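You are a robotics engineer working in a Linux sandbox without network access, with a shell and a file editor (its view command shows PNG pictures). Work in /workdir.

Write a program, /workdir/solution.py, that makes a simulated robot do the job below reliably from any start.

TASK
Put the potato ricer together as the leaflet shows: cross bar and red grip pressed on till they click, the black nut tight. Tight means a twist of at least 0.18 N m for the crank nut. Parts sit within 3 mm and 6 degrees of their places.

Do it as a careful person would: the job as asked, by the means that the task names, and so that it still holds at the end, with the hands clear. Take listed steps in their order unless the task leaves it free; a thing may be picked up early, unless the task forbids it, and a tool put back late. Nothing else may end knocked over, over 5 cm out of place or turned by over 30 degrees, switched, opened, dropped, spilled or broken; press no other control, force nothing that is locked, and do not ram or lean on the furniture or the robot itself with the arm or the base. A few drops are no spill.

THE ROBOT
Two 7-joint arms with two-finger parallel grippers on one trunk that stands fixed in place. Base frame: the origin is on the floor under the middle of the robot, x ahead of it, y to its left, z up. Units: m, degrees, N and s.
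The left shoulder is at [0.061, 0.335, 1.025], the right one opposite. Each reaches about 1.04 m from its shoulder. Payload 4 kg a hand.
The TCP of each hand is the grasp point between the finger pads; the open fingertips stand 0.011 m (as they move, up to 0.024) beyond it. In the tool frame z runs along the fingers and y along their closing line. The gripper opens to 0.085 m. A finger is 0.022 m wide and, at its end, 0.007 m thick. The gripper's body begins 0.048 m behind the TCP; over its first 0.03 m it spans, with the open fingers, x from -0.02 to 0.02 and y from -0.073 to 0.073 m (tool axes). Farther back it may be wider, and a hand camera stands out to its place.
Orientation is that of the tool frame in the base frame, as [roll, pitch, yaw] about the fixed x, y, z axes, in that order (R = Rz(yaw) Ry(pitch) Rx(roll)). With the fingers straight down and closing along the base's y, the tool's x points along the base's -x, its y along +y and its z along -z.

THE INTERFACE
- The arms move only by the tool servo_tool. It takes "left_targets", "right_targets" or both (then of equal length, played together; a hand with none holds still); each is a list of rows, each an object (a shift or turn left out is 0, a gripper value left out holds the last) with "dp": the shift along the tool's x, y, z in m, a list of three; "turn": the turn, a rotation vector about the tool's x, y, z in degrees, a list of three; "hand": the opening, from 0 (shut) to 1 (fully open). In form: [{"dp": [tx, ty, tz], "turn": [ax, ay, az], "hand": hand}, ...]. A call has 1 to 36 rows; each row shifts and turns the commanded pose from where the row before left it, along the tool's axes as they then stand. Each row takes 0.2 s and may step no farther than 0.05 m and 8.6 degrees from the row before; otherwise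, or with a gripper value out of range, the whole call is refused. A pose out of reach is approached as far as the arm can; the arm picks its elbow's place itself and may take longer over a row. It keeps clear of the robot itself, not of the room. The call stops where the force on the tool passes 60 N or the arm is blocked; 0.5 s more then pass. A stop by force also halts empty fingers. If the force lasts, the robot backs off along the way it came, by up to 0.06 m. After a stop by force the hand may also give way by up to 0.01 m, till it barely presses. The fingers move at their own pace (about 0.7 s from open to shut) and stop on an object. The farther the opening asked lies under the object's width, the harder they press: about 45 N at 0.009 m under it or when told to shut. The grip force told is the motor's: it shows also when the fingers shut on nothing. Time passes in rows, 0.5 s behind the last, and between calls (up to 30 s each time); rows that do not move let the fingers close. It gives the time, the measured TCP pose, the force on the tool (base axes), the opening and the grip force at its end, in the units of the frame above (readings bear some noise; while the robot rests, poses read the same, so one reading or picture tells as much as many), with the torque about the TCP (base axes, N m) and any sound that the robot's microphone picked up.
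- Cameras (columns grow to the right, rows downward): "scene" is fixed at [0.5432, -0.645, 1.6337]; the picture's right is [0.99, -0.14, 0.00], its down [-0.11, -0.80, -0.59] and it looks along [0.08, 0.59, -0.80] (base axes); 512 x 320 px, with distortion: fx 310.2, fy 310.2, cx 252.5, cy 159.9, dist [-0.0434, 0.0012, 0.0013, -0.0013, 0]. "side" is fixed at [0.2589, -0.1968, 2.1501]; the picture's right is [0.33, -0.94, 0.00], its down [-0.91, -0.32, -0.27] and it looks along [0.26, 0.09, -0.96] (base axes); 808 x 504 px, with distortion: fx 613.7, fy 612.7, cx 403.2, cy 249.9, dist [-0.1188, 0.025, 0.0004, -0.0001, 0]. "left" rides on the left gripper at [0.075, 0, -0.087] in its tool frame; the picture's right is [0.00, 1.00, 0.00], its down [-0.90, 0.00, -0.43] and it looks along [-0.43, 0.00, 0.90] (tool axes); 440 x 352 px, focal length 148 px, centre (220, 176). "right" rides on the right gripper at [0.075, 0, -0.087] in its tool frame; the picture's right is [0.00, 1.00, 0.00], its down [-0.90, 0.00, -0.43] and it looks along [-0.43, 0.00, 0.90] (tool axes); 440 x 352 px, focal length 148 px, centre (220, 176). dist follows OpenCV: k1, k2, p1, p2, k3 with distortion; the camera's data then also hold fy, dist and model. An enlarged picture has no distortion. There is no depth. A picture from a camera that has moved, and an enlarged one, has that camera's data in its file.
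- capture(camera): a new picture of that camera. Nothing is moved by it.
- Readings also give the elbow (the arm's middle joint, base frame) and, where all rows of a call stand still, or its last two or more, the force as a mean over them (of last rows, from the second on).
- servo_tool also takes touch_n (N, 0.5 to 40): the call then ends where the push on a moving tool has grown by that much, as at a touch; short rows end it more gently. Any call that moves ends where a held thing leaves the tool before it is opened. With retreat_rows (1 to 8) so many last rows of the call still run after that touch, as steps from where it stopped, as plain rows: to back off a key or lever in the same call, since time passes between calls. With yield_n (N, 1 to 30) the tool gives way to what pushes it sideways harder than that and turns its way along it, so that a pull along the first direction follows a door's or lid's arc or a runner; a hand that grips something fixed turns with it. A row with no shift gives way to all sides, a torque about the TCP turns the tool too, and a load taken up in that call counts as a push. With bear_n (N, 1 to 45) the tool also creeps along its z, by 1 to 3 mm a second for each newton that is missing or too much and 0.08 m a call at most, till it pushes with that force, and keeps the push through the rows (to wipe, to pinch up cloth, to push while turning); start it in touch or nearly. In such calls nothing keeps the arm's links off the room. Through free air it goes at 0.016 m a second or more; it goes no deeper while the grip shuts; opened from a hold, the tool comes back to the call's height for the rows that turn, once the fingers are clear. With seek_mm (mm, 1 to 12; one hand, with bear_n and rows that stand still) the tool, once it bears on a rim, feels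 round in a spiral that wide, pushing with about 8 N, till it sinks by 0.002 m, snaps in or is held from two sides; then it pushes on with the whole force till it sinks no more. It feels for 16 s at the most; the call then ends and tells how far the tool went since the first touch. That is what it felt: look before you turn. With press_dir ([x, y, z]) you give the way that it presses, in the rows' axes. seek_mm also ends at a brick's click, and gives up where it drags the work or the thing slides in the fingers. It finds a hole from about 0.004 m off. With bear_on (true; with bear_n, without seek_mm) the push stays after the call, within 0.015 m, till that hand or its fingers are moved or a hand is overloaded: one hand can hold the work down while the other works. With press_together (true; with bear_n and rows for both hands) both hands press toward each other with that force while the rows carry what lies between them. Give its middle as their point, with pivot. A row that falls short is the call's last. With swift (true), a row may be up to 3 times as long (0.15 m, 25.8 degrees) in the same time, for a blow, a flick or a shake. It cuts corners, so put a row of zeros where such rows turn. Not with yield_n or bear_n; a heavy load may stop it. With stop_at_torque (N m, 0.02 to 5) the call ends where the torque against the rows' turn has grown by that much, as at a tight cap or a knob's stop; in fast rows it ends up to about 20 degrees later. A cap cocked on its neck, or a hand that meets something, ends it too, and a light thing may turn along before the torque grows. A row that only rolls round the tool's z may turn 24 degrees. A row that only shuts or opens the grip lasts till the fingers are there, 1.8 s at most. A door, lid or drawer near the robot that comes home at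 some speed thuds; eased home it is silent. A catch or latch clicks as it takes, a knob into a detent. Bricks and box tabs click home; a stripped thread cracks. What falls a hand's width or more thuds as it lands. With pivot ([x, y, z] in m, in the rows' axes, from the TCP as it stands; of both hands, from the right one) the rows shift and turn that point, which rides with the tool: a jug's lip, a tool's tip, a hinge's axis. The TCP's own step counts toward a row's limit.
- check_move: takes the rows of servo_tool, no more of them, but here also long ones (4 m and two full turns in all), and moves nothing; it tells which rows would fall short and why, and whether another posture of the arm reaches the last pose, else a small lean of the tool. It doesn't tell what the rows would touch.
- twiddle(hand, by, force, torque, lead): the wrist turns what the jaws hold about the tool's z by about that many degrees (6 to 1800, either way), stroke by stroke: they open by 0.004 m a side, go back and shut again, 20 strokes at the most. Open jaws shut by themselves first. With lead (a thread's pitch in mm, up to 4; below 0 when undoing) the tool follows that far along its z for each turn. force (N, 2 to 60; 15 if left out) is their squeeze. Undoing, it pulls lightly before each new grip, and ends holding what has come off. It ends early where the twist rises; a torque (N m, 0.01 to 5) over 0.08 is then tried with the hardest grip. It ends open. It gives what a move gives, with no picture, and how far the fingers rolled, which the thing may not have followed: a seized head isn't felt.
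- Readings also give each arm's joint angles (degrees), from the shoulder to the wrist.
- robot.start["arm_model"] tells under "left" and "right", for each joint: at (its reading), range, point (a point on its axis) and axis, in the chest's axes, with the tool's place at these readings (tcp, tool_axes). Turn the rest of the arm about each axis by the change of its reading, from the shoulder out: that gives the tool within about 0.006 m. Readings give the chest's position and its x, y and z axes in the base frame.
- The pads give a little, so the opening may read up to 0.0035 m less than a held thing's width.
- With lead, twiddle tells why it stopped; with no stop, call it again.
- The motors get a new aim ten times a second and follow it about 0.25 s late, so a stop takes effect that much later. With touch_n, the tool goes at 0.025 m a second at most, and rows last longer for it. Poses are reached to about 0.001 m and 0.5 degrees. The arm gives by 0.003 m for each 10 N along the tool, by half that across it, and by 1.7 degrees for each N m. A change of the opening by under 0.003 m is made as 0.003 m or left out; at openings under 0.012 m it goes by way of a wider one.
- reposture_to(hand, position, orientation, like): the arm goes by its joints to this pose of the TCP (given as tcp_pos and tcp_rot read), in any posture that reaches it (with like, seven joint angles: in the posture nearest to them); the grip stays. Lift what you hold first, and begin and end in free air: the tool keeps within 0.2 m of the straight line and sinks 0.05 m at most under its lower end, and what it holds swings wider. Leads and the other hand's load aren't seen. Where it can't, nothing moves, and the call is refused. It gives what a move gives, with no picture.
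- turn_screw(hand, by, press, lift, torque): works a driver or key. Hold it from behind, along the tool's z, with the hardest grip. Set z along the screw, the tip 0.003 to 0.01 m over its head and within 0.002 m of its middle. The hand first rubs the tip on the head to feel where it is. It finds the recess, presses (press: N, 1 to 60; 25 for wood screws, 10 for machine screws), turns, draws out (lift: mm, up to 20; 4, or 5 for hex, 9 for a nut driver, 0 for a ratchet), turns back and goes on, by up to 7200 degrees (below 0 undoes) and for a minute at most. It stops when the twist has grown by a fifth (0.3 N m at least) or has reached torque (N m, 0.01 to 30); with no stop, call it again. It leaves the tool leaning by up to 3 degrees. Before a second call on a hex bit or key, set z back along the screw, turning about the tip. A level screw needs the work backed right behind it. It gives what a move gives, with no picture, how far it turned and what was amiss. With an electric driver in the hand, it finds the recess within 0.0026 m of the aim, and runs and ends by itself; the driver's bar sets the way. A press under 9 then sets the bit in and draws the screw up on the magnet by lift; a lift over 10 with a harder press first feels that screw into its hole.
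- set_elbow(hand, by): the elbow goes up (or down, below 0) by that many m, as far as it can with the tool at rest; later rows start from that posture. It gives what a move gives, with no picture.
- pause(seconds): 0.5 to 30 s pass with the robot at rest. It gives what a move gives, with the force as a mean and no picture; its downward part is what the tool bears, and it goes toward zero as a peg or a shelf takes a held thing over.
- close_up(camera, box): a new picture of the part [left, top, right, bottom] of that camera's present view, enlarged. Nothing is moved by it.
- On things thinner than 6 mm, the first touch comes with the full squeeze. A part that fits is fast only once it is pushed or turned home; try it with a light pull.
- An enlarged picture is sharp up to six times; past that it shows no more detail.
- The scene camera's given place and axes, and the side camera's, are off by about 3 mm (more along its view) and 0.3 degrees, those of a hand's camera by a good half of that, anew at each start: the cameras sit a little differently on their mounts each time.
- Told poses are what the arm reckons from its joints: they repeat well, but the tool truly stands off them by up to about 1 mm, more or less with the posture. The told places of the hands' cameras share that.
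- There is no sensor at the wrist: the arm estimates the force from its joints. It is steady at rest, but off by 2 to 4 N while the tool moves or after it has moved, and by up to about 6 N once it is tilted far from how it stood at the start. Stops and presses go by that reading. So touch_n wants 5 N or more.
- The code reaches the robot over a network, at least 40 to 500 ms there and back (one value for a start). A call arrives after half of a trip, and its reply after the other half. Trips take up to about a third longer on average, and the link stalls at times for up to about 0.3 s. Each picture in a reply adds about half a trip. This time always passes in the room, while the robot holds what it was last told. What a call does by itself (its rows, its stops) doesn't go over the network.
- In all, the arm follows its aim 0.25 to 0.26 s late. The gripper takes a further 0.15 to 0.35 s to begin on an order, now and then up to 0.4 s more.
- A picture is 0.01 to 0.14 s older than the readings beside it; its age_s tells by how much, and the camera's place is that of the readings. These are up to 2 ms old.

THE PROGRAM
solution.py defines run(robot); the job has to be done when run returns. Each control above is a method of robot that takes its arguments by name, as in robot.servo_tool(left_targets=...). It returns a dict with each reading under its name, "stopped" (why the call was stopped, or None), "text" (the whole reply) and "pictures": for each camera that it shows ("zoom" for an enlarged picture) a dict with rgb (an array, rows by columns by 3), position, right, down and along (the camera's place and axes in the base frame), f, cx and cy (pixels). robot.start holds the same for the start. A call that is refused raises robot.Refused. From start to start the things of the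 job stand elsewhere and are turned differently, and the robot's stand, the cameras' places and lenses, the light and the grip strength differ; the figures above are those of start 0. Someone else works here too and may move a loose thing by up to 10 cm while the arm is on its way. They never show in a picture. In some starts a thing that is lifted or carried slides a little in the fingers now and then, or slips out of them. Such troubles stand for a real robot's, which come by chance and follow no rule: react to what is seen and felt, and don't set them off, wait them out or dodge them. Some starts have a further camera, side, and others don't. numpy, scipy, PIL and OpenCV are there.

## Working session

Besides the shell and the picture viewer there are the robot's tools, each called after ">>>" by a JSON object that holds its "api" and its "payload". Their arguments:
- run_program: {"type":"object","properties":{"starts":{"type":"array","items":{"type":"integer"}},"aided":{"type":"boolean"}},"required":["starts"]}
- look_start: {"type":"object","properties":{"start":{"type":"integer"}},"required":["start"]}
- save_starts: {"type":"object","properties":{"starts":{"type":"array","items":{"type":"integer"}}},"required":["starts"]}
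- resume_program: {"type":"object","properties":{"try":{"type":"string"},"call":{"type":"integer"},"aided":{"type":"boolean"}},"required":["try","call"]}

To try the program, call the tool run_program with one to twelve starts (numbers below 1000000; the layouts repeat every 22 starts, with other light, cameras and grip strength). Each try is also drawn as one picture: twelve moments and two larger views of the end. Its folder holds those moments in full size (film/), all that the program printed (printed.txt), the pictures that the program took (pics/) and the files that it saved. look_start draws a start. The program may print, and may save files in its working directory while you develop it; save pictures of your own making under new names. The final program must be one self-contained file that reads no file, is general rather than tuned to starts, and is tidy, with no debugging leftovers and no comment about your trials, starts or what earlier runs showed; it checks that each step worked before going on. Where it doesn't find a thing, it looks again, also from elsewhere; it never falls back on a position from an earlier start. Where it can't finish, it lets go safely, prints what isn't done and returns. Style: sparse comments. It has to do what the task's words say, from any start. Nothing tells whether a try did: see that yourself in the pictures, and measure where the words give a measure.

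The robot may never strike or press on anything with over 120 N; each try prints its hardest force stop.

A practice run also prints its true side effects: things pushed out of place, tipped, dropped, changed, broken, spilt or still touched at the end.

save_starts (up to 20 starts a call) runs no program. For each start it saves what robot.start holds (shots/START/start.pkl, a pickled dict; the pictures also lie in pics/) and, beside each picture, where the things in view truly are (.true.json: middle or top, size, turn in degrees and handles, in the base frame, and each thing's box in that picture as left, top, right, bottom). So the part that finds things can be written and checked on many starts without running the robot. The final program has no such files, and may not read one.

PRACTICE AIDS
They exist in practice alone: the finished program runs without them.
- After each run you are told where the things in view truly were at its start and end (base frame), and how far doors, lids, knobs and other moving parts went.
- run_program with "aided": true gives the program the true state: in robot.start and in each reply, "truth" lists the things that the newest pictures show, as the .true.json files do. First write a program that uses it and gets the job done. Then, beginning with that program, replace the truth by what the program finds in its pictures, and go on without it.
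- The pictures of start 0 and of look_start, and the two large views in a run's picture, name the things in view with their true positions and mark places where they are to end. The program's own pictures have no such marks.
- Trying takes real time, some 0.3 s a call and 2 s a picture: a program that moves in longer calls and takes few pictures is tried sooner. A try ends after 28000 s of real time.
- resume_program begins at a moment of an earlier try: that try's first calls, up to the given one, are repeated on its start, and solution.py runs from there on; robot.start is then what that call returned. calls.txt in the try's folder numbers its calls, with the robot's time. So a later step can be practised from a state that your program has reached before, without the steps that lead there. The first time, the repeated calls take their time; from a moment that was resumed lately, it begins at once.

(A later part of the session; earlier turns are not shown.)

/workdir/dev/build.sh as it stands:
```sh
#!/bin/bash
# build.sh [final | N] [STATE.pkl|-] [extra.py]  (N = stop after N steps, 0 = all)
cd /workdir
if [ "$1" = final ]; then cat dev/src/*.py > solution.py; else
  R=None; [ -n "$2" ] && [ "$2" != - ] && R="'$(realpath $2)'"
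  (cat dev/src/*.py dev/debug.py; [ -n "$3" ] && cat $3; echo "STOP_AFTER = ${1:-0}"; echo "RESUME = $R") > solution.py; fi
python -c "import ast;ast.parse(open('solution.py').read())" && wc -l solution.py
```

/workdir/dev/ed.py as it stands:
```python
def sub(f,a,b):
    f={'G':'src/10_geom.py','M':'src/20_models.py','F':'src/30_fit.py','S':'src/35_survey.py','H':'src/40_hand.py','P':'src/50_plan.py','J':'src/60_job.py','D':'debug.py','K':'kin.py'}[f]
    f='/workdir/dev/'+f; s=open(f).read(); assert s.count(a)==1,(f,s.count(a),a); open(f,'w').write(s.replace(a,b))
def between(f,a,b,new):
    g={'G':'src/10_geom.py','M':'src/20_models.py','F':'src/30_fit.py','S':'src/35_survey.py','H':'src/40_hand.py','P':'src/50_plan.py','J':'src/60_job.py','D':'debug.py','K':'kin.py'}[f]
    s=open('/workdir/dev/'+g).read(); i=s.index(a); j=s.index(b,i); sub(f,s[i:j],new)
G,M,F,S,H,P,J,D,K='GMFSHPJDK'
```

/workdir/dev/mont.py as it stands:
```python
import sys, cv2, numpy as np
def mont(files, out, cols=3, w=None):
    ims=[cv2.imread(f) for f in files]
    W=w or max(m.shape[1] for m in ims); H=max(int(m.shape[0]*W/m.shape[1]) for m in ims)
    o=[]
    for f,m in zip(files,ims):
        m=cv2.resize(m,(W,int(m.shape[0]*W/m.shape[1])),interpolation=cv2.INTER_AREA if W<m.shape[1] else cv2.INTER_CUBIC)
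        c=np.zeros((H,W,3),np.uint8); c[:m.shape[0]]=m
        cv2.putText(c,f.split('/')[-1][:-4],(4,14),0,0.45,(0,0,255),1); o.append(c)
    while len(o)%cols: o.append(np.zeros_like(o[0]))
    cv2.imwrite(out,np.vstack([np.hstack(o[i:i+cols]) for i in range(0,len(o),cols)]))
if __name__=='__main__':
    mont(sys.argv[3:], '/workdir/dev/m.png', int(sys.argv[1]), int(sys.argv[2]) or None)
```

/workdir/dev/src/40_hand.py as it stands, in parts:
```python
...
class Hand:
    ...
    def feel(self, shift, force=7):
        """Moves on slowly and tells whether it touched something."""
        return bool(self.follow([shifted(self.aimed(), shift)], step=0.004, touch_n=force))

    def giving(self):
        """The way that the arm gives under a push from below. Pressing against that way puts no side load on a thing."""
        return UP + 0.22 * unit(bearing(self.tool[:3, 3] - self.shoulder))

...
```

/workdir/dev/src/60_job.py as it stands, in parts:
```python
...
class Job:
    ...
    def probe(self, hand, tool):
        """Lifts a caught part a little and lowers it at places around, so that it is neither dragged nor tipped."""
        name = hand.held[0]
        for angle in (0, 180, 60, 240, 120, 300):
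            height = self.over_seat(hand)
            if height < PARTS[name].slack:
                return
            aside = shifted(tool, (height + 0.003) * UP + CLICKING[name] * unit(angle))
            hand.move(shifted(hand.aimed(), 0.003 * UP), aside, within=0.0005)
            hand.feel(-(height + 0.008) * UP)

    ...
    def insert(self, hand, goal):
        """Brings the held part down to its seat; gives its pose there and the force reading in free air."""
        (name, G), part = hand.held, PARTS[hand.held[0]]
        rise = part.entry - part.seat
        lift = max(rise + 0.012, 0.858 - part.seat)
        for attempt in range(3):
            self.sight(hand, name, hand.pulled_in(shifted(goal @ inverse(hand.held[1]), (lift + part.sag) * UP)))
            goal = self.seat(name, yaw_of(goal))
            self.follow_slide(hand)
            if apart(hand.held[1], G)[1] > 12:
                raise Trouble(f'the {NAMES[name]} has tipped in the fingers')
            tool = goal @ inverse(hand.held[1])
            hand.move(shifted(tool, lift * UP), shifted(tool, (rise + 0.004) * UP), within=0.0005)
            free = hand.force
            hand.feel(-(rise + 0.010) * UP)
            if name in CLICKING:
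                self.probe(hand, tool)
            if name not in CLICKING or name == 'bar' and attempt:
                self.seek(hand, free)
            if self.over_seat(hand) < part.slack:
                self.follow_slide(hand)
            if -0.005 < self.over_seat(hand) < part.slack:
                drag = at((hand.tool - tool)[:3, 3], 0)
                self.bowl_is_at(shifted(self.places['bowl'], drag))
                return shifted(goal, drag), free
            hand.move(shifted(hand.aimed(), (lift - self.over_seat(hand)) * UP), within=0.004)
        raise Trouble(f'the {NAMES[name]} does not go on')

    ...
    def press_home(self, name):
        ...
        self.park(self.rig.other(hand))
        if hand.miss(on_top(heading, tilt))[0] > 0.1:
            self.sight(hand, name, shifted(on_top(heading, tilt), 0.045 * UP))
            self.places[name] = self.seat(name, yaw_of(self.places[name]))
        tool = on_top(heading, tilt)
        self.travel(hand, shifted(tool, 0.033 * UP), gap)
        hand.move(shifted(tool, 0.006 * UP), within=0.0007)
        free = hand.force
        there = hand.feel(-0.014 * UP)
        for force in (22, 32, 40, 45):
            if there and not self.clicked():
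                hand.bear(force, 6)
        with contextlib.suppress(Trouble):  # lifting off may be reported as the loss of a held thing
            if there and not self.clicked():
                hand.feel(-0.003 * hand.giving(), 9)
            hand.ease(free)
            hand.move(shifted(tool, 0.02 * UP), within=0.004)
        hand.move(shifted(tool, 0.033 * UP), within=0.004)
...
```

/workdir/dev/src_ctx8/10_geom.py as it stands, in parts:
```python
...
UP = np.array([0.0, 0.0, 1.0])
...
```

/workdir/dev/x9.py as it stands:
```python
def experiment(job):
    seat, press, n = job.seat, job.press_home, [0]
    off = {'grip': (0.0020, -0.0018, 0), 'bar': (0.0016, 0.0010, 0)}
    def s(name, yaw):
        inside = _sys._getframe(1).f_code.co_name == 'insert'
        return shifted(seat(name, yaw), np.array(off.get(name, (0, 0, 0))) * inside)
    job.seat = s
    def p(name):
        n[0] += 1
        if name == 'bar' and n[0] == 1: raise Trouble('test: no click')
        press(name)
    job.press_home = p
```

```bash
cd /workdir/dev; cat > e_tmp.py <<'E'
from ed import *
sub(H, "return UP + 0.22 * unit", "return UP + 0.25 * unit")
sub(J, "        there = hand.feel(-0.014 * UP)\n", "        hand.feel(-0.018 * UP)\n        there = hand.tool[2, 3] > tool[2, 3] - 0.008\n")
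sub(J, "hand.feel(-(height + 0.008) * UP)", "hand.feel(-(height + 0.010) * UP)")
sub(J, "hand.feel(-(rise + 0.010) * UP)", "hand.feel(-(rise + 0.011) * UP)")
E
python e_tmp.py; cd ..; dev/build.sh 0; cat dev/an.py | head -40
```

```text
2134 solution.py
"""anomalies of a run: python an.py NNN"""
import sys,glob,re
for d in sorted(glob.glob(f'/workdir/runs/{sys.argv[1]}_start*')):
    try: L=open(d+'/log.txt').read().replace('(','').replace(')','').splitlines()
    except OSError: continue
    print('==',d.split('/')[-1]); st=[]
    for l in L:
        b=l.split('] ',1)[1].strip() if '] ' in l else l; t=l.split(']')[0]+']'
        f=lambda p:[float(x) for x in re.findall(p,b)]
        if b.startswith('stroke'): st.append(b.split('post')[0][12:]); continue
        show=False
        if b.startswith('!!'): show='together' not in b and 'clicks' not in b; b=b.split('[')[0]
        elif b.startswith(('fail','cannot')) or ' NO' in b or 'Error' in l or 'File' in l: show=True
        elif b.startswith('*'): show='heard: snap' not in b and 'went since' not in b
        elif b.startswith('bear') and 'seek' in b: show=True; b='seek h'+b.split(' h ')[-1]
        elif b.startswith('crank'): show=f(r'crank ([\d.]+)')[0]<.3
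        elif b.startswith('sight'): show=f(r' ([\d.]+) seen')[0]<.2
        elif b.startswith('nut '): show=f(r'nut \w+ ([\d.]+)')[0]<.28
        elif b.startswith('bowl'): show=f(r'score ([\d.]+)')[0]<.35 or f(r'moved ([\d.]+)')[0]>6
        elif b.startswith('inspect'): show=f(r' ([\d.]+) seen')[0]<.25
        elif b.startswith('plan'): show=f(r'cost ([\d.]+)')[0]>18
        elif b.startswith('held'): show=f(r'gain ([-\d.]+)')[0]>.4
        elif b.startswith('calib'): show=f(r'calib \w+ ([\d.]+)')[0]<.4
        if show: print(t,b[:140])
    print('   nut:',' '.join(st[-2:]))
```

>>> {"api": "run_program", "payload": {"starts": [204,205,206,207], "aided": true}}

```text
start 204: the program ran to its end; ended at 639 s after 477 calls; force stops 0; side effects: none; picture: runs/056_start204/film.png
truly, at the start (base frame, m): ricer bowl middle [0.647, 0.047, 0.792], turned -85.0 degrees; sieve disc middle [0.554, -0.347, 0.751], turned -82.0 degrees; pressing paddle middle [0.641, -0.187, 0.794], turned -95.0 degrees; coil spring middle [0.794, -0.28, 0.76], turned -151.0 degrees; crank arm middle [0.7, 0.326, 0.754], turned 172.0 degrees; cross bar middle [0.58, 0.143, 0.752], turned -97.0 degrees; crank nut middle [0.501, -0.158, 0.749], turned -42.0 degrees; crank grip middle [0.821, 0.075, 0.753], turned -98.0 degrees
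truly, at the end (base frame, m): ricer bowl middle [0.647, 0.047, 0.792], turned -85.0 degrees; sieve disc middle [0.66, -0.001, 0.781], turned -52.0 degrees; pressing paddle middle [0.66, -0.002, 0.827], turned 97.0 degrees; coil spring middle [0.659, -0.002, 0.822], turned 10.0 degrees; crank arm middle [0.663, -0.036, 0.872], turned -84.0 degrees; cross bar middle [0.66, -0.002, 0.845], turned -85.0 degrees; crank nut middle [0.66, -0.003, 0.88], turned -85.0 degrees; crank grip middle [0.667, -0.072, 0.883], turned 150.0 degrees
[633] The potato ricer is put together.
[639] c-p -1 n-p 178 c-b 1 n [ 0.66  -0.003] 0.87 tilt 1 clicks 2 twist 0.5 cpu 49

start 205: the program ran to its end; ended at 656 s after 508 calls; force stops 0; side effects: none; picture: runs/056_start205/film.png
truly, at the start (base frame, m): ricer bowl middle [0.618, 0.072, 0.792], turned -91.0 degrees; sieve disc middle [0.619, -0.456, 0.751], turned 154.0 degrees; pressing paddle middle [0.752, -0.241, 0.794], turned 75.0 degrees; coil spring middle [0.632, -0.183, 0.76], turned 121.0 degrees; crank arm middle [0.746, 0.302, 0.754], turned 69.0 degrees; cross bar middle [0.598, 0.271, 0.752], turned -98.0 degrees; crank nut middle [0.78, -0.055, 0.749], turned 131.0 degrees; crank grip middle [0.535, 0.296, 0.753], turned 128.0 degrees
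truly, at the end (base frame, m): ricer bowl middle [0.618, 0.072, 0.792], turned -91.0 degrees; sieve disc middle [0.626, 0.022, 0.781], turned -161.0 degrees; pressing paddle middle [0.626, 0.022, 0.827], turned 86.0 degrees; coil spring middle [0.627, 0.022, 0.822], turned -20.0 degrees; crank arm middle [0.624, -0.013, 0.872], turned -93.0 degrees; cross bar middle [0.626, 0.021, 0.845], turned 88.0 degrees; crank nut middle [0.626, 0.021, 0.88], turned -105.0 degrees; crank grip middle [0.622, -0.049, 0.883], turned 117.0 degrees
[109] Trying again: the spring slipped out of the right hand.
[653] The potato ricer is put together.
[656] c-p 1 n-p 169 c-b -2 n [0.626 0.021] 0.87 tilt 1 clicks 2 twist 0.41 cpu 54

start 206: the program ran to its end; ended at 650 s after 493 calls; force stops 0; side effects: none; picture: runs/056_start206/film.png
truly, at the start (base frame, m): ricer bowl middle [0.679, -0.089, 0.792], turned -9.0 degrees; sieve disc middle [0.754, -0.498, 0.751], turned 102.0 degrees; pressing paddle middle [0.753, -0.287, 0.794], turned 8.0 degrees; coil spring middle [0.644, -0.291, 0.76], turned 54.0 degrees; crank arm middle [0.748, 0.295, 0.754], turned 99.0 degrees; cross bar middle [0.616, 0.177, 0.752], turned -14.0 degrees; crank nut middle [0.672, -0.392, 0.749], turned -176.0 degrees; crank grip middle [0.839, 0.122, 0.753], turned 130.0 degrees
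truly, at the end (base frame, m): ricer bowl middle [0.678, -0.09, 0.792], turned -9.0 degrees; sieve disc middle [0.728, -0.09, 0.781], turned 133.0 degrees; pressing paddle middle [0.729, -0.09, 0.827], turned 173.0 degrees; coil spring middle [0.729, -0.09, 0.822], turned -101.0 degrees; crank arm middle [0.763, -0.095, 0.872], turned -9.0 degrees; cross bar middle [0.729, -0.089, 0.845], turned -9.0 degrees; crank nut middle [0.73, -0.09, 0.88], turned -134.0 degrees; crank grip middle [0.799, -0.1, 0.883], turned -29.0 degrees
[647] The potato ricer is put together.
[650] c-p -2 n-p 53 c-b 0 n [ 0.73 -0.09] 0.87 tilt 1 clicks 2 twist 0.39 cpu 46

start 207: the program ran to its end; ended at 718 s after 443 calls; force stops 0; side effects: none; picture: runs/056_start207/film.png
truly, at the start (base frame, m): ricer bowl middle [0.65, 0.117, 0.792], turned -88.0 degrees; sieve disc middle [0.604, -0.127, 0.751], turned -86.0 degrees; pressing paddle middle [0.76, -0.16, 0.794], turned -56.0 degrees; coil spring middle [0.517, -0.009, 0.76], turned 29.0 degrees; crank arm middle [0.667, 0.353, 0.754], turned -15.0 degrees; cross bar middle [0.511, 0.199, 0.752], turned 89.0 degrees; crank nut middle [0.676, -0.297, 0.749], turned -72.0 degrees; crank grip middle [0.822, 0.243, 0.753], turned -12.0 degrees
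truly, at the end (base frame, m): ricer bowl middle [0.648, 0.12, 0.792], turned -88.0 degrees; sieve disc middle [0.658, 0.071, 0.781], turned -50.0 degrees; pressing paddle middle [0.659, 0.07, 0.827], turned -89.0 degrees; coil spring middle [0.659, 0.071, 0.822], turned -52.0 degrees; crank arm middle [0.66, 0.036, 0.872], turned -89.0 degrees; cross bar middle [0.658, 0.07, 0.845], turned 93.0 degrees; crank nut middle [0.659, 0.069, 0.88], turned 92.0 degrees; crank grip middle [0.661, 0.0, 0.883], turned 14.0 degrees
[714] The potato ricer is put together.
[718] c-p 0 n-p -179 c-b -1 n [0.659 0.069] 0.87 tilt 1 clicks 2 twist 0.57 cpu 45
```

```bash
cd /workdir; python dev/an.py 056; grep -h "bear \(22\|32\|40\|45\)" runs/056*/log.txt | cut -c1-60
```

```text
== 056_start204
[41|30] seek h-1.2
[202|167] * stopped in row 1 left hand: the held thing left the tool; the commanded pose is now the measured one
   nut:  2380 [0.21 0.2  0.27 0.36]   2400 [0.5] 
== 056_start205
[107|90] * stopped in row 4 right hand: the held thing left the tool; the commanded pose is now the measured one
[109|91] !! Trying again: the spring slipped out of the right hand. 
   nut:  2357 [0.39]   2377 [0.41] 
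== 056_start206
[129|100] seek h-1.1
   nut:  2306 [0.36]   2366 [0.29 0.32 0.39] 
== 056_start207
[63|30] seek h-1.9
[589|354] crank 0.28 0.33 ends [0.28, 0.23, 0.21, 0.12] err [-1.7 -0.7  0. ] yaw 1.5 tilt 0.0/0 z [0.859, 0.887]
[592|356] crank 0.27 0.35 ends [0.27, 0.24, 0.2, 0.11] err [-2.   0.8 -0. ] yaw 1.3 tilt 0.0/0 z [0.859, 0.887]
   nut:  2350 [0.25 0.44]   2370 [0.57] 
[196|162]    bear 22 {} f [ 2.4 -0.6 21.4] [ 0.6608 -0.0057 
[199|163]    bear 32 {} f [ 3.1 -1.3 31.6] [ 0.6602 -0.0056 
[599|445]    bear 22 {} f [ 1.6  0.2 21.5] [ 0.5896 -0.0087 
[600|446]    bear 32 {} f [ 2.   0.8 31.8] [ 0.5894 -0.0083 
[221|186]    bear 22 {} f [-0.3  0.6 21.6] [0.6249 0.0215 0.
[223|187]    bear 32 {} f [-0.4  1.  32.5] [0.6241 0.0215 0.
[622|475]    bear 22 {} f [-1.6 -0.9 21.6] [ 0.6629 -0.0383 
[624|476]    bear 32 {} f [-1.  -1.1 33.3] [ 0.6624 -0.0389 
[183|149]    bear 22 {} f [ 1.  -3.6 19.2] [ 0.7288 -0.0899 
[185|150]    bear 32 {} f [-0.9 -2.6  0. ] [ 0.729  -0.09   
[601|452]    bear 22 {} f [ 1.5  0.4 21. ] [ 0.6774 -0.043  
[602|453]    bear 32 {} f [ 1.9 -0.3 31.3] [ 0.6769 -0.0433 
[231|146]    bear 22 {} f [ 2.1 -0.7 20.4] [0.6564 0.0708 0.
[233|147]    bear 32 {} f [ 0.2  0.7 33.3] [0.6565 0.0705 0.
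[679|414]    bear 22 {} f [ 1.8  0.9 21. ] [0.6981 0.009  0.
[681|415]    bear 32 {} f [ 3.9 -0.5 30.7] [0.6972 0.0084 0.
```

>>> {"api": "run_program", "payload": {"starts": [208,209,210,211], "aided": true}}

```text
start 208: the program ran to its end; ended at 782 s after 510 calls; force stops 0; side effects: none; picture: runs/057_start208/film.png
truly, at the start (base frame, m): ricer bowl middle [0.661, 0.1, 0.792], turned -90.0 degrees; sieve disc middle [0.562, -0.162, 0.751], turned 66.0 degrees; pressing paddle middle [0.751, -0.143, 0.794], turned 104.0 degrees; coil spring middle [0.597, -0.268, 0.76], turned -28.0 degrees; crank arm middle [0.577, 0.284, 0.754], turned 172.0 degrees; cross bar middle [0.527, 0.138, 0.752], turned 88.0 degrees; crank nut middle [0.741, -0.353, 0.749], turned -136.0 degrees; crank grip middle [0.856, 0.214, 0.753], turned 115.0 degrees
truly, at the end (base frame, m): ricer bowl middle [0.66, 0.102, 0.792], turned -90.0 degrees; sieve disc middle [0.669, 0.053, 0.781], turned 97.0 degrees; pressing paddle middle [0.669, 0.052, 0.827], turned -92.0 degrees; coil spring middle [0.669, 0.052, 0.822], turned 111.0 degrees; crank arm middle [0.668, 0.018, 0.872], turned -91.0 degrees; cross bar middle [0.668, 0.052, 0.845], turned 90.0 degrees; crank nut middle [0.669, 0.051, 0.88], turned 163.0 degrees; crank grip middle [0.668, -0.019, 0.883], turned 134.0 degrees
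[141] Trying again: the spring is not where it was.
[156] Trying again: the spring is not where it was.
[227] Trying again: the cross bar slipped out of the left hand.
[778] The potato ricer is put together.
[782] c-p 1 n-p -105 c-b -1 n [0.669 0.051] 0.87 tilt 1 clicks 2 twist 0.54 cpu 61

start 209: the program ran to its end; ended at 706 s after 500 calls; force stops 0; side effects: none; picture: runs/057_start209/film.png
truly, at the start (base frame, m): ricer bowl middle [0.665, 0.005, 0.792], turned 0.0 degrees; sieve disc middle [0.669, -0.185, 0.751], turned -7.0 degrees; pressing paddle middle [0.828, -0.224, 0.794], turned -28.0 degrees; coil spring middle [0.735, -0.367, 0.76], turned -121.0 degrees; crank arm middle [0.759, 0.195, 0.754], turned 137.0 degrees; cross bar middle [0.624, 0.294, 0.752], turned -77.0 degrees; crank nut middle [0.59, -0.33, 0.749], turned -12.0 degrees; crank grip middle [0.777, 0.373, 0.753], turned -172.0 degrees
truly, at the end (base frame, m): ricer bowl middle [0.665, 0.005, 0.792], turned 0.0 degrees; sieve disc middle [0.714, 0.013, 0.781], turned -5.0 degrees; pressing paddle middle [0.715, 0.013, 0.827], turned 180.0 degrees; coil spring middle [0.715, 0.012, 0.822], turned 121.0 degrees; crank arm middle [0.75, 0.013, 0.872], turned 0.0 degrees; cross bar middle [0.715, 0.014, 0.845], turned -1.0 degrees; crank nut middle [0.716, 0.013, 0.88], turned 70.0 degrees; crank grip middle [0.786, 0.013, 0.883], turned -100.0 degrees
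[701] The potato ricer is put together.
[706] c-p 0 n-p -110 c-b 0 n [0.716 0.013] 0.87 tilt 1 clicks 2 twist 0.39 cpu 37

start 210: the program ran to its end; ended at 407 s after 251 calls; force stops 0; side effects: none; picture: runs/057_start210/film.png
truly, at the start (base frame, m): ricer bowl middle [0.648, 0.05, 0.792], turned -90.0 degrees; sieve disc middle [0.626, -0.217, 0.751], turned 86.0 degrees; pressing paddle middle [0.779, -0.28, 0.794], turned 102.0 degrees; coil spring middle [0.846, -0.397, 0.76], turned -133.0 degrees; crank arm middle [0.726, 0.275, 0.754], turned 11.0 degrees; cross bar middle [0.616, 0.33, 0.752], turned 107.0 degrees; crank nut middle [0.62, -0.382, 0.749], turned 132.0 degrees; crank grip middle [0.776, 0.396, 0.753], turned 153.0 degrees
truly, at the end (base frame, m): ricer bowl middle [0.644, 0.047, 0.792], turned -89.0 degrees; sieve disc middle [0.653, -0.003, 0.781], turned 112.0 degrees; pressing paddle middle [0.653, -0.003, 0.827], turned 155.0 degrees; coil spring middle [0.653, -0.004, 0.821], turned -110.0 degrees; crank arm middle [0.567, 0.055, 0.75], turned -2.0 degrees; cross bar middle [0.653, -0.003, 0.845], turned 91.0 degrees; crank nut middle [0.62, -0.382, 0.749], turned 132.0 degrees; crank grip middle [0.776, 0.396, 0.753], turned 153.0 degrees
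[262] Trying again: the crank arm slipped out of the left hand.
[298] Trying again: the fingers missed the crank arm.
[303] Trying again: no hand can get at the crank arm.
[303] Trying again: no hand can get at the crank arm.
[303] Trying again: no hand can get at the crank arm.
[303] Trying again: no hand can get at the crank arm.
[303] Trying again: no hand can get at the crank arm.
[303] Trying again: no hand can get at the crank arm.
[303] Trying again: no hand can get at the crank arm.
[303] Gave up, since no hand can get at the crank arm. Not done: put on the crank arm, put on the nut, tighten the nut, turn the crank over a foot, press on the red grip, turn the crank away from the handle.
[303] c-p 23 n-p -23 c-b 87 n [ 0.62  -0.382] 0.74 tilt 90 clicks 1 twist 0 cpu 145

start 211: the program ran to its end; ended at 609 s after 472 calls; force stops 0; side effects: none; picture: runs/057_start211/film.png
truly, at the start (base frame, m): ricer bowl middle [0.688, 0.155, 0.792], turned -84.0 degrees; sieve disc middle [0.675, -0.126, 0.751], turned -27.0 degrees; pressing paddle middle [0.768, -0.312, 0.794], turned -43.0 degrees; coil spring middle [0.548, -0.123, 0.76], turned 135.0 degrees; crank arm middle [0.531, 0.219, 0.754], turned 96.0 degrees; cross bar middle [0.626, 0.484, 0.752], turned 77.0 degrees; crank nut middle [0.539, -0.171, 0.749], turned -167.0 degrees; crank grip middle [0.809, 0.382, 0.753], turned 177.0 degrees
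truly, at the end (base frame, m): ricer bowl middle [0.688, 0.155, 0.792], turned -84.0 degrees; sieve disc middle [0.701, 0.107, 0.781], turned -11.0 degrees; pressing paddle middle [0.701, 0.106, 0.827], turned 93.0 degrees; coil spring middle [0.701, 0.106, 0.822], turned -83.0 degrees; crank arm middle [0.703, 0.072, 0.872], turned -87.0 degrees; cross bar middle [0.701, 0.106, 0.845], turned -84.0 degrees; crank nut middle [0.701, 0.105, 0.88], turned 168.0 degrees; crank grip middle [0.705, 0.036, 0.883], turned -78.0 degrees
[604] The potato ricer is put together.
[609] c-p 0 n-p 75 c-b -3 n [0.701 0.105] 0.87 tilt 1 clicks 2 twist 0.51 cpu 39
```

```bash
cd /workdir; python dev/an.py 057
```

```text
== 057_start208
[64|34] seek h-1.8
[141|89] ident right spring [0.14, 0.12, 0.07, 0.07] NO
[141|89] fail inspect [0.11, 0.35, 0.14, 0.12, 0.07, 0.07]
[141|89] !! Trying again: the spring is not where it was. 
[156|101] ident right spring [0.13, 0.12, 0.12, 0.12] NO
[156|101] fail inspect [0.13, 0.37, 0.13, 0.12, 0.12, 0.12]
[156|101] !! Trying again: the spring is not where it was. 
[225|152] * stopped in row 4 left hand: the held thing left the tool; the commanded pose is now the measured one
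[227|153] !! Trying again: the cross bar slipped out of the left hand. 
[258|174] sight paddle 0.19 seen 1.00 d [ 0.1 -0.6] err [0.9 0.6 0.5] yaw 0.2 tilt 0.0/0 z [0.773, 0.882]
[621|393] nut left 0.26 err [-0.6  0.4  1. ] yaw -106.0 tilt 0.0/0 z [0.87, 0.888] crank -119.1 err [-0.8  2.6  0. ] yaw 0.9 tilt 0.0/0 z [0.859, 0.88
[637|405] crank 0.28 0.34 ends [0.28, 0.21, 0.21, 0.14] err [-1.3  0.6  0. ] yaw 0.1 tilt 0.0/0 z [0.859, 0.887]
[639|407] crank 0.26 0.32 ends [0.26, 0.22, 0.22, 0.12] err [-0.5 -0.9  0. ] yaw 0.5 tilt 0.0/0 z [0.859, 0.887]
   nut:  2410 [0.62]   2430 [0.54] 
== 057_start209
[268|218] seek h-0.9
   nut:  2346 [0.59]   2366 [0.39] 
== 057_start210
[53|30] seek h-1.8
[160|103] seek h-2.4
[260|190] * stopped in row 4 left hand: the held thing left the tool; the commanded pose is now the measured one
[262|191] !! Trying again: the crank arm slipped out of the left hand. 
[266|198] plan crank left cost 25.1 stage [0.594 0.075 0.771] [-83.  35.  15.] -> [0.546 0.106 0.751] [-37.  35.  15.] slide [-0.02  0.04]
[298|209] !! Trying again: the fingers missed the crank arm. 
[303|216] !! Trying again: no hand can get at the crank arm. 
[303|221] !! Trying again: no hand can get at the crank arm. 
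[303|226] !! Trying again: no hand can get at the crank arm. 
[303|231] !! Trying again: no hand can get at the crank arm. 
[303|236] !! Trying again: no hand can get at the crank arm. 
[303|241] !! Trying again: no hand can get at the crank arm. 
[303|246] !! Trying again: no hand can get at the crank arm. 
[303|251] !! Gave up, since no hand can get at the crank arm. Not done: put on the crank arm, put on the nut, tighten the nut, turn the crank over a f
   nut: 
== 057_start211
   nut:  2344 [0.4]   2384 [0.33 0.51] 
```

```bash
cd /workdir; awk '/STEP 4/{f=1} f' runs/057_start210/log.txt | cut -c1-220 | head -32; ls runs/057_start210/dbg*jpg | tail -14; ls runs/057_start210/film | head -20
```

```text
[226|162] STEP 4 crank
[229|167] truth {'arm': ([0.726, 0.275, 0.754], 11.0, 0), 'nut': ([0.62, -0.382, 0.749], 132.0, 0), 'grip': ([0.776, 0.396, 0.753], 153.0, 85)}
[229|167] survey 4 {'bowl': ([0.652, -0.002], -89, 0), 'crank': ([0.691, 0.269], 11, 0), 'grip': ([0.793, 0.39], -20, 83), 'nut': ([0.622, -0.379], 0, 0)}
[229|168]   ident left crank [(0.45), (0.45), (0.29), (0.29)] 0.45 seen 1.00 err [-0.5  0.   0. ] yaw -0.5 tilt 0.0/0 z [0.74, 0.768]
[229|168] plan crank left cost 0.2 FINAL [0.691 0.269 0.768] [10. 10.  0.] -> [ 0.653 -0.003  0.859] [-29.  10.   0.] slide [0. 0.]
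[235|171]   ident left crank [(0.45), (0.45), (0.32), (0.31)] 0.45 seen 1.00 err [-0.4 -0.6  0. ] yaw -0.2 tilt 0.0/0 z [0.74, 0.768]
[235|172]   inspect crank 0.42 seen 0.62 err [-0.1 -0.5  0. ] yaw 0.2 tilt 0.0/0 z [0.74, 0.768]
[246|180]   held crank 0.06 gain 0.00 gap 0.0175 d [-0.  0.  0.] rot 0.0 | nominal err [79.9 14.7  0. ] yaw 2.2 tilt 0.0/0 z [0.74, 0.768]
[253|183]   bowl moved 0.9 score 0.60 err [-2.1  0.4] yaw -0.7 tilt 0.0/0 z [0.74, 0.844]
[253|184]   sight paddle 0.29 seen 0.87 d [ 0.5 -0.5] err [-0.4  0.2  0.5] yaw 0.8 tilt 0.0/0 z [0.773, 0.882]
[253|185]   held crank 0.08 gain 0.00 gap 0.0175 d [-0.  0.  0.] rot 0.0 | nominal err [ 70.6 -39.4   0.4] yaw 2.4 tilt 0.1/0 z [0.893, 0.921]
[259|189]    aligned [-0.56 -1.04  0.  ] 0.41deg
[260|190]    * stopped in row 4 (left hand): the held thing left the tool; the commanded pose is now the measured one
[262|191] !! Trying again: the crank arm slipped out of the left hand. [29. 50. -2. 55.  3. 65. -7.] [ -9.   4.  -6. 100.  -1.  54.   3.]
[266|196] truth {'arm': ([0.562, 0.058, 0.75], 1.0, 90), 'nut': ([0.62, -0.382, 0.749], 132.0, 0), 'grip': ([0.776, 0.396, 0.753], 153.0, 85)}
[266|196] survey 4 {'bowl': ([0.652, -0.002], -89, 0), 'crank': ([0.526, 0.045], 0, 90), 'grip': ([0.792, 0.391], -17, 83), 'nut': ([0.62, -0.382], 0, 0)}
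[266|198]   ident left crank [(0.47), (0.47), (0.36), (0.3)] 0.47 seen 1.00 err [-0.1 -0.  -0.4] yaw -1.6 tilt 90.0/90 z [0.738, 0.762]
[266|198] plan crank left cost 25.1 stage [0.594 0.075 0.771] [-83.  35.  15.] -> [0.546 0.106 0.751] [-37.  35.  15.] slide [-0.02  0.04]
[287|202]   ident left crank [(0.49), (0.49), (0.36), (0.26)] 0.49 seen 1.00 err [ 0.7  0.5 -0.4] yaw -0.6 tilt 90.0/90 z [0.738, 0.762]
[287|203]   inspect crank 0.46 seen 0.67 err [ 0.9  0.5 -0.4] yaw -0.6 tilt 90.0/90 z [0.738, 0.762]
[298|209] !! Trying again: the fingers missed the crank arm. [-16.  50. -38. 110.  -5.   1.  77.] [ -9.   4.  -6. 100.  -1.  54.   3.]
[303|215] truth {'arm': ([0.567, 0.055, 0.75], -2.0, 90), 'nut': ([0.62, -0.382, 0.749], 132.0, 0), 'grip': ([0.776, 0.396, 0.753], 153.0, 85)}
[303|215] survey 4 {'bowl': ([0.652, -0.002], -89, 0), 'crank': ([0.531, 0.043], -2, 90), 'grip': ([0.792, 0.389], -21, 83), 'nut': ([0.62, -0.38], -1, 0)}
[303|216]   ident left crank [(0.46), (0.46), (0.31), (0.3)] 0.46 seen 1.00 err [-0.3 -0.1 -0.4] yaw -1.3 tilt 90.0/90 z [0.738, 0.762]
[303|216] !! Trying again: no hand can get at the crank arm. [  7.   4.  11. 101.  -3.  54.   5.] [ -9.   4.  -6. 100.  -1.  54.   3.]
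[303|220] truth {'arm': ([0.567, 0.055, 0.75], -2.0, 90), 'nut': ([0.62, -0.382, 0.749], 132.0, 0), 'grip': ([0.776, 0.396, 0.753], 153.0, 85)}
[303|220] survey 4 {'bowl': ([0.652, -0.002], -89, 0), 'crank': ([0.531, 0.042], -3, 90), 'grip': ([0.792, 0.39], -17, 83), 'nut': ([0.62, -0.38], -1, 0)}
[303|221]   ident left crank [(0.46), (0.46), (0.31), (0.3)] 0.46 seen 1.00 err [-0.4 -0.2 -0.4] yaw -1.3 tilt 90.0/90 z [0.738, 0.762]
[303|221] !! Trying again: no hand can get at the crank arm. [  7.   4.  11. 101.  -3.  54.   5.] [ -9.   4.  -6. 100.  -1.  54.   3.]
[303|225] truth {'arm': ([0.567, 0.055, 0.75], -2.0, 90), 'nut': ([0.62, -0.382, 0.749], 132.0, 0), 'grip': ([0.776, 0.396, 0.753], 153.0, 85)}
[303|225] survey 4 {'bowl': ([0.652, -0.002], -89, 0), 'crank': ([0.604, 0.039], 180, 0), 'grip': ([0.793, 0.389], -20, 83), 'nut': ([0.621, -0.382], 0, 0)}
[303|226]   ident left crank [(0.46), (0.3), (0.3), (0.29)] 0.46 seen 1.00 err [-0.5 -0.2 -0.4] yaw -1.2 tilt 90.0/90 z [0.738, 0.762]
runs/057_start210/dbg_029_insp_crank.jpg
runs/057_start210/dbg_030_held_crank.jpg
runs/057_start210/dbg_031_sight_crank.jpg
runs/057_start210/dbg_032_held_crank.jpg
runs/057_start210/dbg_033_ident_crank.jpg
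runs/057_start210/dbg_034_insp_crank.jpg
runs/057_start210/dbg_035_ident_crank.jpg
runs/057_start210/dbg_036_ident_crank.jpg
runs/057_start210/dbg_037_ident_crank.jpg
runs/057_start210/dbg_038_ident_crank.jpg
runs/057_start210/dbg_039_ident_crank.jpg
runs/057_start210/dbg_040_ident_crank.jpg
runs/057_start210/dbg_041_ident_crank.jpg
runs/057_start210/dbg_042_ident_crank.jpg
00_0s.png
01_19s.png
02_53s.png
03_73s.png
04_92s.png
05_117s.png
06_140s.png
07_191s.png
08_226s.png
09_269s.png
10_347s.png
11_407s.png
```

```bash
cd /workdir; awk '/STEP 2/{f=1} /STEP 3/{f=0} f' runs/057_start208/log.txt | cut -c1-220 | grep -v truth; ls runs/057_start208/dbg*spring*.jpg
```

```text
[128|79] STEP 2 spring
[133|85] survey 4 {'bowl': ([0.666, 0.051], -90, 0), 'bar': ([0.526, 0.137], 88, 0), 'crank': ([0.609, 0.28], 172, 0), 'grip': ([0.864, 0.198], -60, 83), 'nut': ([0.739, -0.352], 0, 0), 'spring': ([0.951, -0.15], 90, 89)
[133|86]   ident right spring [(0.24), (0.13), (0.08)] 0.24 seen 1.00 err [363.   75.8  -0.5] yaw 28.0 tilt 0.0/0 z [0.74, 0.781]
[133|86] plan spring right cost 4.0 FINAL [ 0.953 -0.194  0.785] [15. 40.  0.] -> [0.667 0.052 0.801] [30. 40.  0.] slide [0. 0.]
[141|89]   ident right spring [(0.14), (0.12), (0.07), (0.07)] NO
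[141|89] fail inspect [(0.11), (0.35), (0.14), (0.12), (0.07), (0.07)]
[141|89] !! Trying again: the spring is not where it was. [  3.   4.   7. 100.  -2.  54.   4.] [ 4. 68. -6. 46. -3. 27. 12.]
[148|96] survey 4 {'bowl': ([0.666, 0.051], -90, 0), 'bar': ([0.526, 0.138], 88, 0), 'crank': ([0.609, 0.28], 172, 0), 'grip': ([0.85, 0.234], 100, 83), 'nut': ([0.738, -0.352], 0, 0), 'spring': ([0.949, -0.127], 90, 89)
[148|97]   ident right spring [(0.23), (0.08), (0.03)] 0.23 seen 1.00 err [362.9  76.6  -0.5] yaw 28.0 tilt 0.0/0 z [0.74, 0.781]
[148|97] plan spring right cost 4.0 FINAL [ 0.953 -0.193  0.785] [15. 40.  0.] -> [0.667 0.052 0.801] [30. 40.  0.] slide [0. 0.]
[156|101]   ident right spring [(0.13), (0.12), (0.12), (0.12)] NO
[156|101] fail inspect [(0.13), (0.37), (0.13), (0.12), (0.12), (0.12)]
[156|101] !! Trying again: the spring is not where it was. [  3.   4.   7. 100.  -2.  54.   4.] [ 4. 67. -7. 48. -2. 25. 12.]
[162|107] survey 4 {'bowl': ([0.666, 0.051], -90, 0), 'bar': ([0.526, 0.138], 88, 0), 'crank': ([0.609, 0.28], 172, 0), 'grip': ([0.864, 0.198], -60, 83), 'nut': ([0.738, -0.352], -1, 0), 'spring': ([0.594, -0.268], 3, 0
[162|108]   ident right spring [(0.47), (0.46)] 0.46 seen 1.00 err [-2.4  0.7 -0.5] yaw 30.6 tilt 0.0/0 z [0.74, 0.781]
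[162|108] plan spring right cost 0.5 FINAL [ 0.593 -0.267  0.786] [ 0. 20.  0.] -> [0.667 0.052 0.801] [27. 20.  0.] slide [0. 0.]
[169|111]   ident right spring [(0.39), (0.39)] 0.39 seen 1.00 err [-0.7  0.4 -0.5] yaw 30.6 tilt 0.0/0 z [0.74, 0.781]
[169|112]   inspect spring 0.36 seen 1.00 err [-0.7  0.6 -0.5] yaw 30.6 tilt 0.0/0 z [0.74, 0.781]
[177|118]   held spring 0.40 gain 0.09 gap 0.0172 d [-2.4 -0.2  1.7] rot -1.7 | nominal err [-0.7 -0.5 -1.5] yaw 31.6 tilt 0.0/0 z [0.74, 0.781]
[182|121]   bowl moved 0.7 score 0.48 err [-2.1 -0.7] yaw -0.4 tilt 0.0/0 z [0.74, 0.844]
[182|122]   sight paddle 0.25 seen 1.00 d [-0.2  0.4] err [-1.2  0.4  0.5] yaw 0.1 tilt 0.0/0 z [0.773, 0.882]
[182|123]   held spring 0.38 gain 0.06 gap 0.0172 d [-1.5 -0.4  1. ] rot -0.7 | nominal err [ 0.5  0.1 -1.8] yaw 31.7 tilt 0.2/0 z [0.894, 0.935]
[182|124]   held spring 0.39 gain -0.00 gap 0.0172 d [-2.2 -0.2  1.5] rot -1.8 | nominal err [ 0.9  0.5 -0.7] yaw 31.7 tilt 1.2/0 z [0.894, 0.935]
[188|127]    aligned [-0.15 -0.15 -0.3 ] 0.27deg
[193|128]    feel True f [-1.5 -1.   0.5] h -0.2
[193|129]   held spring 0.35 gain 0.03 gap 0.0172 d [-3.6 -0.1  2.8] rot -2.7 | nominal err [ 0.5  0.  -0.7] yaw 31.1 tilt 0.2/1 z [0.801, 0.842]
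[196|130]    bear 8 {} f [-1.3 -1.1  8.1] h -0.3
runs/057_start208/dbg_014_ident_spring.jpg
runs/057_start208/dbg_015_NOident_spring.jpg
runs/057_start208/dbg_017_ident_spring.jpg
runs/057_start208/dbg_018_NOident_spring.jpg
runs/057_start208/dbg_020_ident_spring.jpg
runs/057_start208/dbg_021_insp_spring.jpg
runs/057_start208/dbg_022_held_spring.jpg
runs/057_start208/dbg_023_sight_spring.jpg
runs/057_start208/dbg_024_held_spring.jpg
runs/057_start208/dbg_025_held_spring.jpg
runs/057_start208/dbg_026_held_spring.jpg
```

```bash
cd /workdir; python dev/mont.py 3 1500 runs/057_start208/dbg_01{4,5}_*.jpg runs/057_start208/dbg_020*.jpg runs/057_start210/dbg_03{0,2,3}_*.jpg; sed -n 1,164p dev/src/35_survey.py
```

```text
# ---------------------------------------------------------------- finding things on the table

def silhouette(view, model, T, grow=0):
    mask = np.zeros(view.size[::-1], np.uint8)
    for solid in model.solids:
        corners = apply(T, solid.corners)
        if ((corners - view.eye) @ view.axes[2]).max() > 0:
            pixels = np.clip(view.project(corners), -4000, 4000).astype(np.float32)
            cv2.fillConvexPoly(mask, np.round(cv2.convexHull(pixels) * 16).astype(np.int32), 1, shift=4)
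    return cv2.dilate(mask, np.ones((2 * grow + 1,) * 2)) if grow else mask


def colour_maps(view):
    """Soft masks of what differs in colour from the table top, and a mask of the top itself."""
    r, g, b = cv2.split(np.log(cv2.GaussianBlur(view.rgb.astype(np.float32), (0, 0), 0.6) + 8))
    yellow, redness = (r + g) / 2 - b, r - g
    likely = (yellow > 0.3) & (redness < 0.4 * yellow)
    if likely.mean() < 0.02:
        likely[:] = True
    yellow, redness, light = yellow / np.median(yellow[likely]), redness - np.median(redness[likely]), g - np.median(g[likely])
    red = np.clip((redness - 0.35) / 0.2, 0, 1)
    grey = np.clip((0.8 - yellow) / 0.25, 0, 1) * (1 - red)
    dark = np.clip((-0.55 - light) / 0.25, 0, 1)
    return {'red': red, 'black': np.clip((0.95 - yellow) / 0.25, 0, 1) * (1 - red) * np.clip((-0.15 - light) / 0.35, 0, 1),
            'metal': grey * (1 - 0.6 * dark), 'any': np.maximum(red, grey), 'top': (yellow > 0.8) & (np.abs(redness) < 0.12)}


def shows_hole(view, T):
    """Whether the underside of a nut in the pose T would have its dark hole where the view does."""
    pixels = [np.clip(view.project(apply(T, ring(radius, 0) / 1000)), 0, view.size - 1).round().astype(int) for radius in (1.5, 5.5)]
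    hole, face = (np.median(view.rgb[p[:, 1], p[:, 0]]) for p in pixels)
    return hole < 0.7 * face


class Survey:
    """What a set of wide views shows. Each thing found is struck out of the views."""

    def __init__(self, views):
        self.views, self.maps, self.open, self.spots = views, [colour_maps(v) for v in views], [], []
        top = []
        for view, maps in zip(views, self.maps):
            v, u = np.mgrid[:view.size[1], :view.size[0]]
            self.spots.append(view.on_plane(np.dstack([u, v]), TABLE)[..., :2])
            count, labels, stats, _ = cv2.connectedComponentsWithStats(cv2.erode(maps['top'].astype(np.uint8), np.ones((3, 3))))
            if count > 1:
                top.append(self.spots[-1][labels == 1 + stats[1:, cv2.CC_STAT_AREA].argmax()][::3])
        corners = cv2.convexHull(np.vstack(top).astype(np.float32))
        self.table = ConvexHull(cv2.approxPolyDP(corners, 0.003, True)[:, 0]).equations
        for view, spots in zip(views, self.spots):
            free = self.inside(spots) > 0.001
            for model, T in view.blockers:
                free &= silhouette(view, model, T, 2) == 0
            self.open.append(free.astype(np.float32))

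    def inside(self, points):
        """How far points lie within the outline of the table."""
        return -(points[..., :2] @ self.table[:, :2].T + self.table[:, 2]).max(-1)

    def strike(self, model, T, grow=3):
        for view, free in zip(self.views, self.open):
            free[silhouette(view, model, T, grow) > 0] = 0

    def bowl(self):
        circle = np.vstack([ring(r, 104, count=24) for r in (88, 92.3)]) / 1000
        tangents = np.cross(UP, circle) / 0.09
        places = np.array([(x, y, TABLE) for x in np.arange(0.45, 1.05, 0.006) for y in np.arange(-0.5, 0.5, 0.006)])
        rates = sum(v.respond(places[:, None] + circle, np.broadcast_to(tangents, (len(places), 48, 3)), 4).mean(1) for v in self.views)
        fits = []
        for _ in range(3):
            place = places[rates.argmax()]
            rates[norm(places - place) < 0.03] = 0
            fits.append(Fit(self.views, RIM_MODEL, pose(place), level(0.01)))
        best = max(fits, key=lambda f: f.score)
        yaws = np.arange(0, 360, 2.0)
        points = np.array([apply(upright(best.T[:3, 3], yaw), HANDLE_LINE) for yaw in yaws])
        red = sum(cv2.remap(cv2.GaussianBlur(m['red'], (0, 0), 4), *v.project(points).astype(np.float32).transpose(2, 0, 1), cv2.INTER_LINEAR).mean(1)
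                  for v, m in zip(self.views, self.maps))
        if best.score < 0.25 or red.max() < 0.3:
            return None
        return Fit(self.views, MODELS['bowl'], upright(best.T[:3, 3], yaws[red.argmax()]), level(0.003), [(UP, 3)], pivot=best.T[:3, 3]).T

    def leaflet(self):
        """The leaning board as a wedge behind the longest straight edge of any large patch."""
        border = []
        for maps, free, spots in zip(self.maps, self.open, self.spots):
            patch = cv2.morphologyEx(((maps['any'] > 0.5) * free).astype(np.uint8), cv2.MORPH_OPEN, np.ones((5, 5)))
            count, labels, stats, _ = cv2.connectedComponentsWithStats(patch)
            beside = cv2.dilate(maps['top'].astype(np.uint8), np.ones((5, 5))) > 0
            for k in range(1, count):
                blob = spots[labels == k]
                if cv2.contourArea(cv2.convexHull(blob.astype(np.float32))) > 0.016 and np.ptp(blob, axis=0).max() > 0.16:
                    border.append(spots[(labels == k) & beside & (self.inside(spots) > 0.02)])
        border = np.vstack(border) if border else np.zeros((0, 2))
        if len(border) < 50:
            return None
        best = (0,)
        for yaw in np.arange(-60, 60.0):
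            depth = border @ unit(yaw)[:2]
            counts, steps = np.histogram(depth, np.arange(depth.min() - 0.004, depth.max() + 0.008, 0.004))
            counts = counts[1:] + counts[:-1]
            best = max(best, (counts.max(), yaw, steps[counts.argmax() + 1]))
        _, yaw, front = best
        along = border[np.abs(border @ unit(yaw)[:2] - front) < 0.005] @ unit(yaw + 90)[:2]
        ends = 1000 * np.percentile(along, [0.5, 99.5]) + [-5, 5]
        wedge = Model(plain=[[(x, y, z) for x, z in ((-3, 0), (178, 272), (250, 0)) for y in ends]])
        return wedge, upright(at(front * unit(yaw), TABLE), yaw)

    def match(self, name, T):
        """Share of the part's outline that is filled and free around, and the most that a view shows of it."""
        gain = area = most = 0.0
        for view, maps, free in zip(self.views, self.maps, self.open):
            body = silhouette(view, MODELS[name], T)
            if not body.any():
                continue
            rim = cv2.dilate(body, np.ones((7, 7))) - cv2.dilate(body, np.ones((3, 3)))
            shown = (body * free).sum()
            gain += (body * free * maps[COLOURS.get(name, 'metal')]).sum() - (rim * free * maps['any']).sum()
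            area += shown
            most = max(most, shown / body.sum() * view.shows(apply(T, MODELS[name].corners)).mean())
        return gain / max(area, 1), most

    def candidates(self, name, rests):
        """For each way that a part can lie, the poses that match a patch, with their quality."""
        model, rests = MODELS[name], [(resting(name, R), yaws, []) for R, yaws in rests]
        for view, maps, free in zip(self.views, self.maps, self.open):
            own, other = maps[COLOURS.get(name, 'metal')] * free, maps['any'] * free
            count, _, stats, centres = cv2.connectedComponentsWithStats(cv2.dilate((own > 0.5).astype(np.uint8), np.ones((3, 3))))
            for k, (rest, yaws, found) in itertools.product(range(1, count), rests):
                spot = view.on_plane(centres[k], apply(rest, model.middle)[2])
                poses = [upright(at(spot, 0), yaw) @ rest for yaw in yaws]
                if 0.3 < stats[k, cv2.CC_STAT_AREA] / max(silhouette(view, model, poses[0]).sum(), 1) < 60:
                    found.append(max((self._slide(view, model, T, own, other, free, stats[k]) for T in poses), key=lambda f: f[0]))
        for _, _, found in rests:
            rated = []
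            for _, T, view in sorted(found, key=lambda f: -f[0])[:5]:
                for option in (T, Fit([view], model, T, level(0.003), [(UP, 6)]).T):
                    quality, shown = self.match(name, option)
                    rated.append((quality * min(1, shown / 0.5), option))
            yield sorted((r for r in rated if r[0] > 0.3), key=lambda r: -r[0])

    def part(self, name, rests, doubted):
        def trust(T):
            return 0.6 ** sum(norm(apply(T, MODELS[name].middle) - p) < 0.02 for p in doubted)

        rated = [(quality * (0.8 if k else 1) * trust(T), T) for k, found in enumerate(self.candidates(name, rests)) for quality, T in found]
        return max(rated, key=lambda r: r[0], default=(0, None))[1]

    @staticmethod
    def _slide(view, model, T, own, other, free, box):
        """Slides the outline of a part in the pose T over a patch."""
        middle = apply(T, model.middle)
        half = min(int(np.abs(view.project(apply(T, model.corners)) - view.project(middle)).max()) + 5, 260)
        centre = np.round(view.project(middle))
        body = cv2.getRectSubPix(np.pad(silhouette(view, model, T), 1), (2 * half + 1,) * 2, tuple(centre + 1), patchType=cv2.CV_32F)
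        rim = cv2.dilate(body, np.ones((7, 7))) - cv2.dilate(body, np.ones((3, 3)))
        pad = half + half // 2
        window = np.s_[box[1]:box[1] + box[3] + 2 * pad, box[0]:box[0] + box[2] + 2 * pad]
        filled, around = (np.pad(m, pad)[window] for m in (own - 0.35 * free, other))
        gain = cv2.matchTemplate(filled, body, cv2.TM_CCORR) - cv2.matchTemplate(around, rim, cv2.TM_CCORR)
        _, best, _, place = cv2.minMaxLoc(gain)
        pixel = view.project(middle) + np.array(place) + box[:2] - pad + half - centre
        return best / max(body.sum(), 1), shifted(T, view.on_plane(pixel, middle[2]) - middle), view
```

View /workdir/dev/m.png

```text
read_image /workdir/dev/m.png failed: ret.returncode=1, ret.stderr=b'convert: the picture is 4500x2400 pixels; each side may be at most 4096\n'
```

```bash
cd /workdir; python dev/mont.py 3 480 runs/057_start208/dbg_01{4,5}_*.jpg runs/057_start208/dbg_020*.jpg runs/057_start210/dbg_03{0,2,3}_*.jpg
```

```text
(no output)
```

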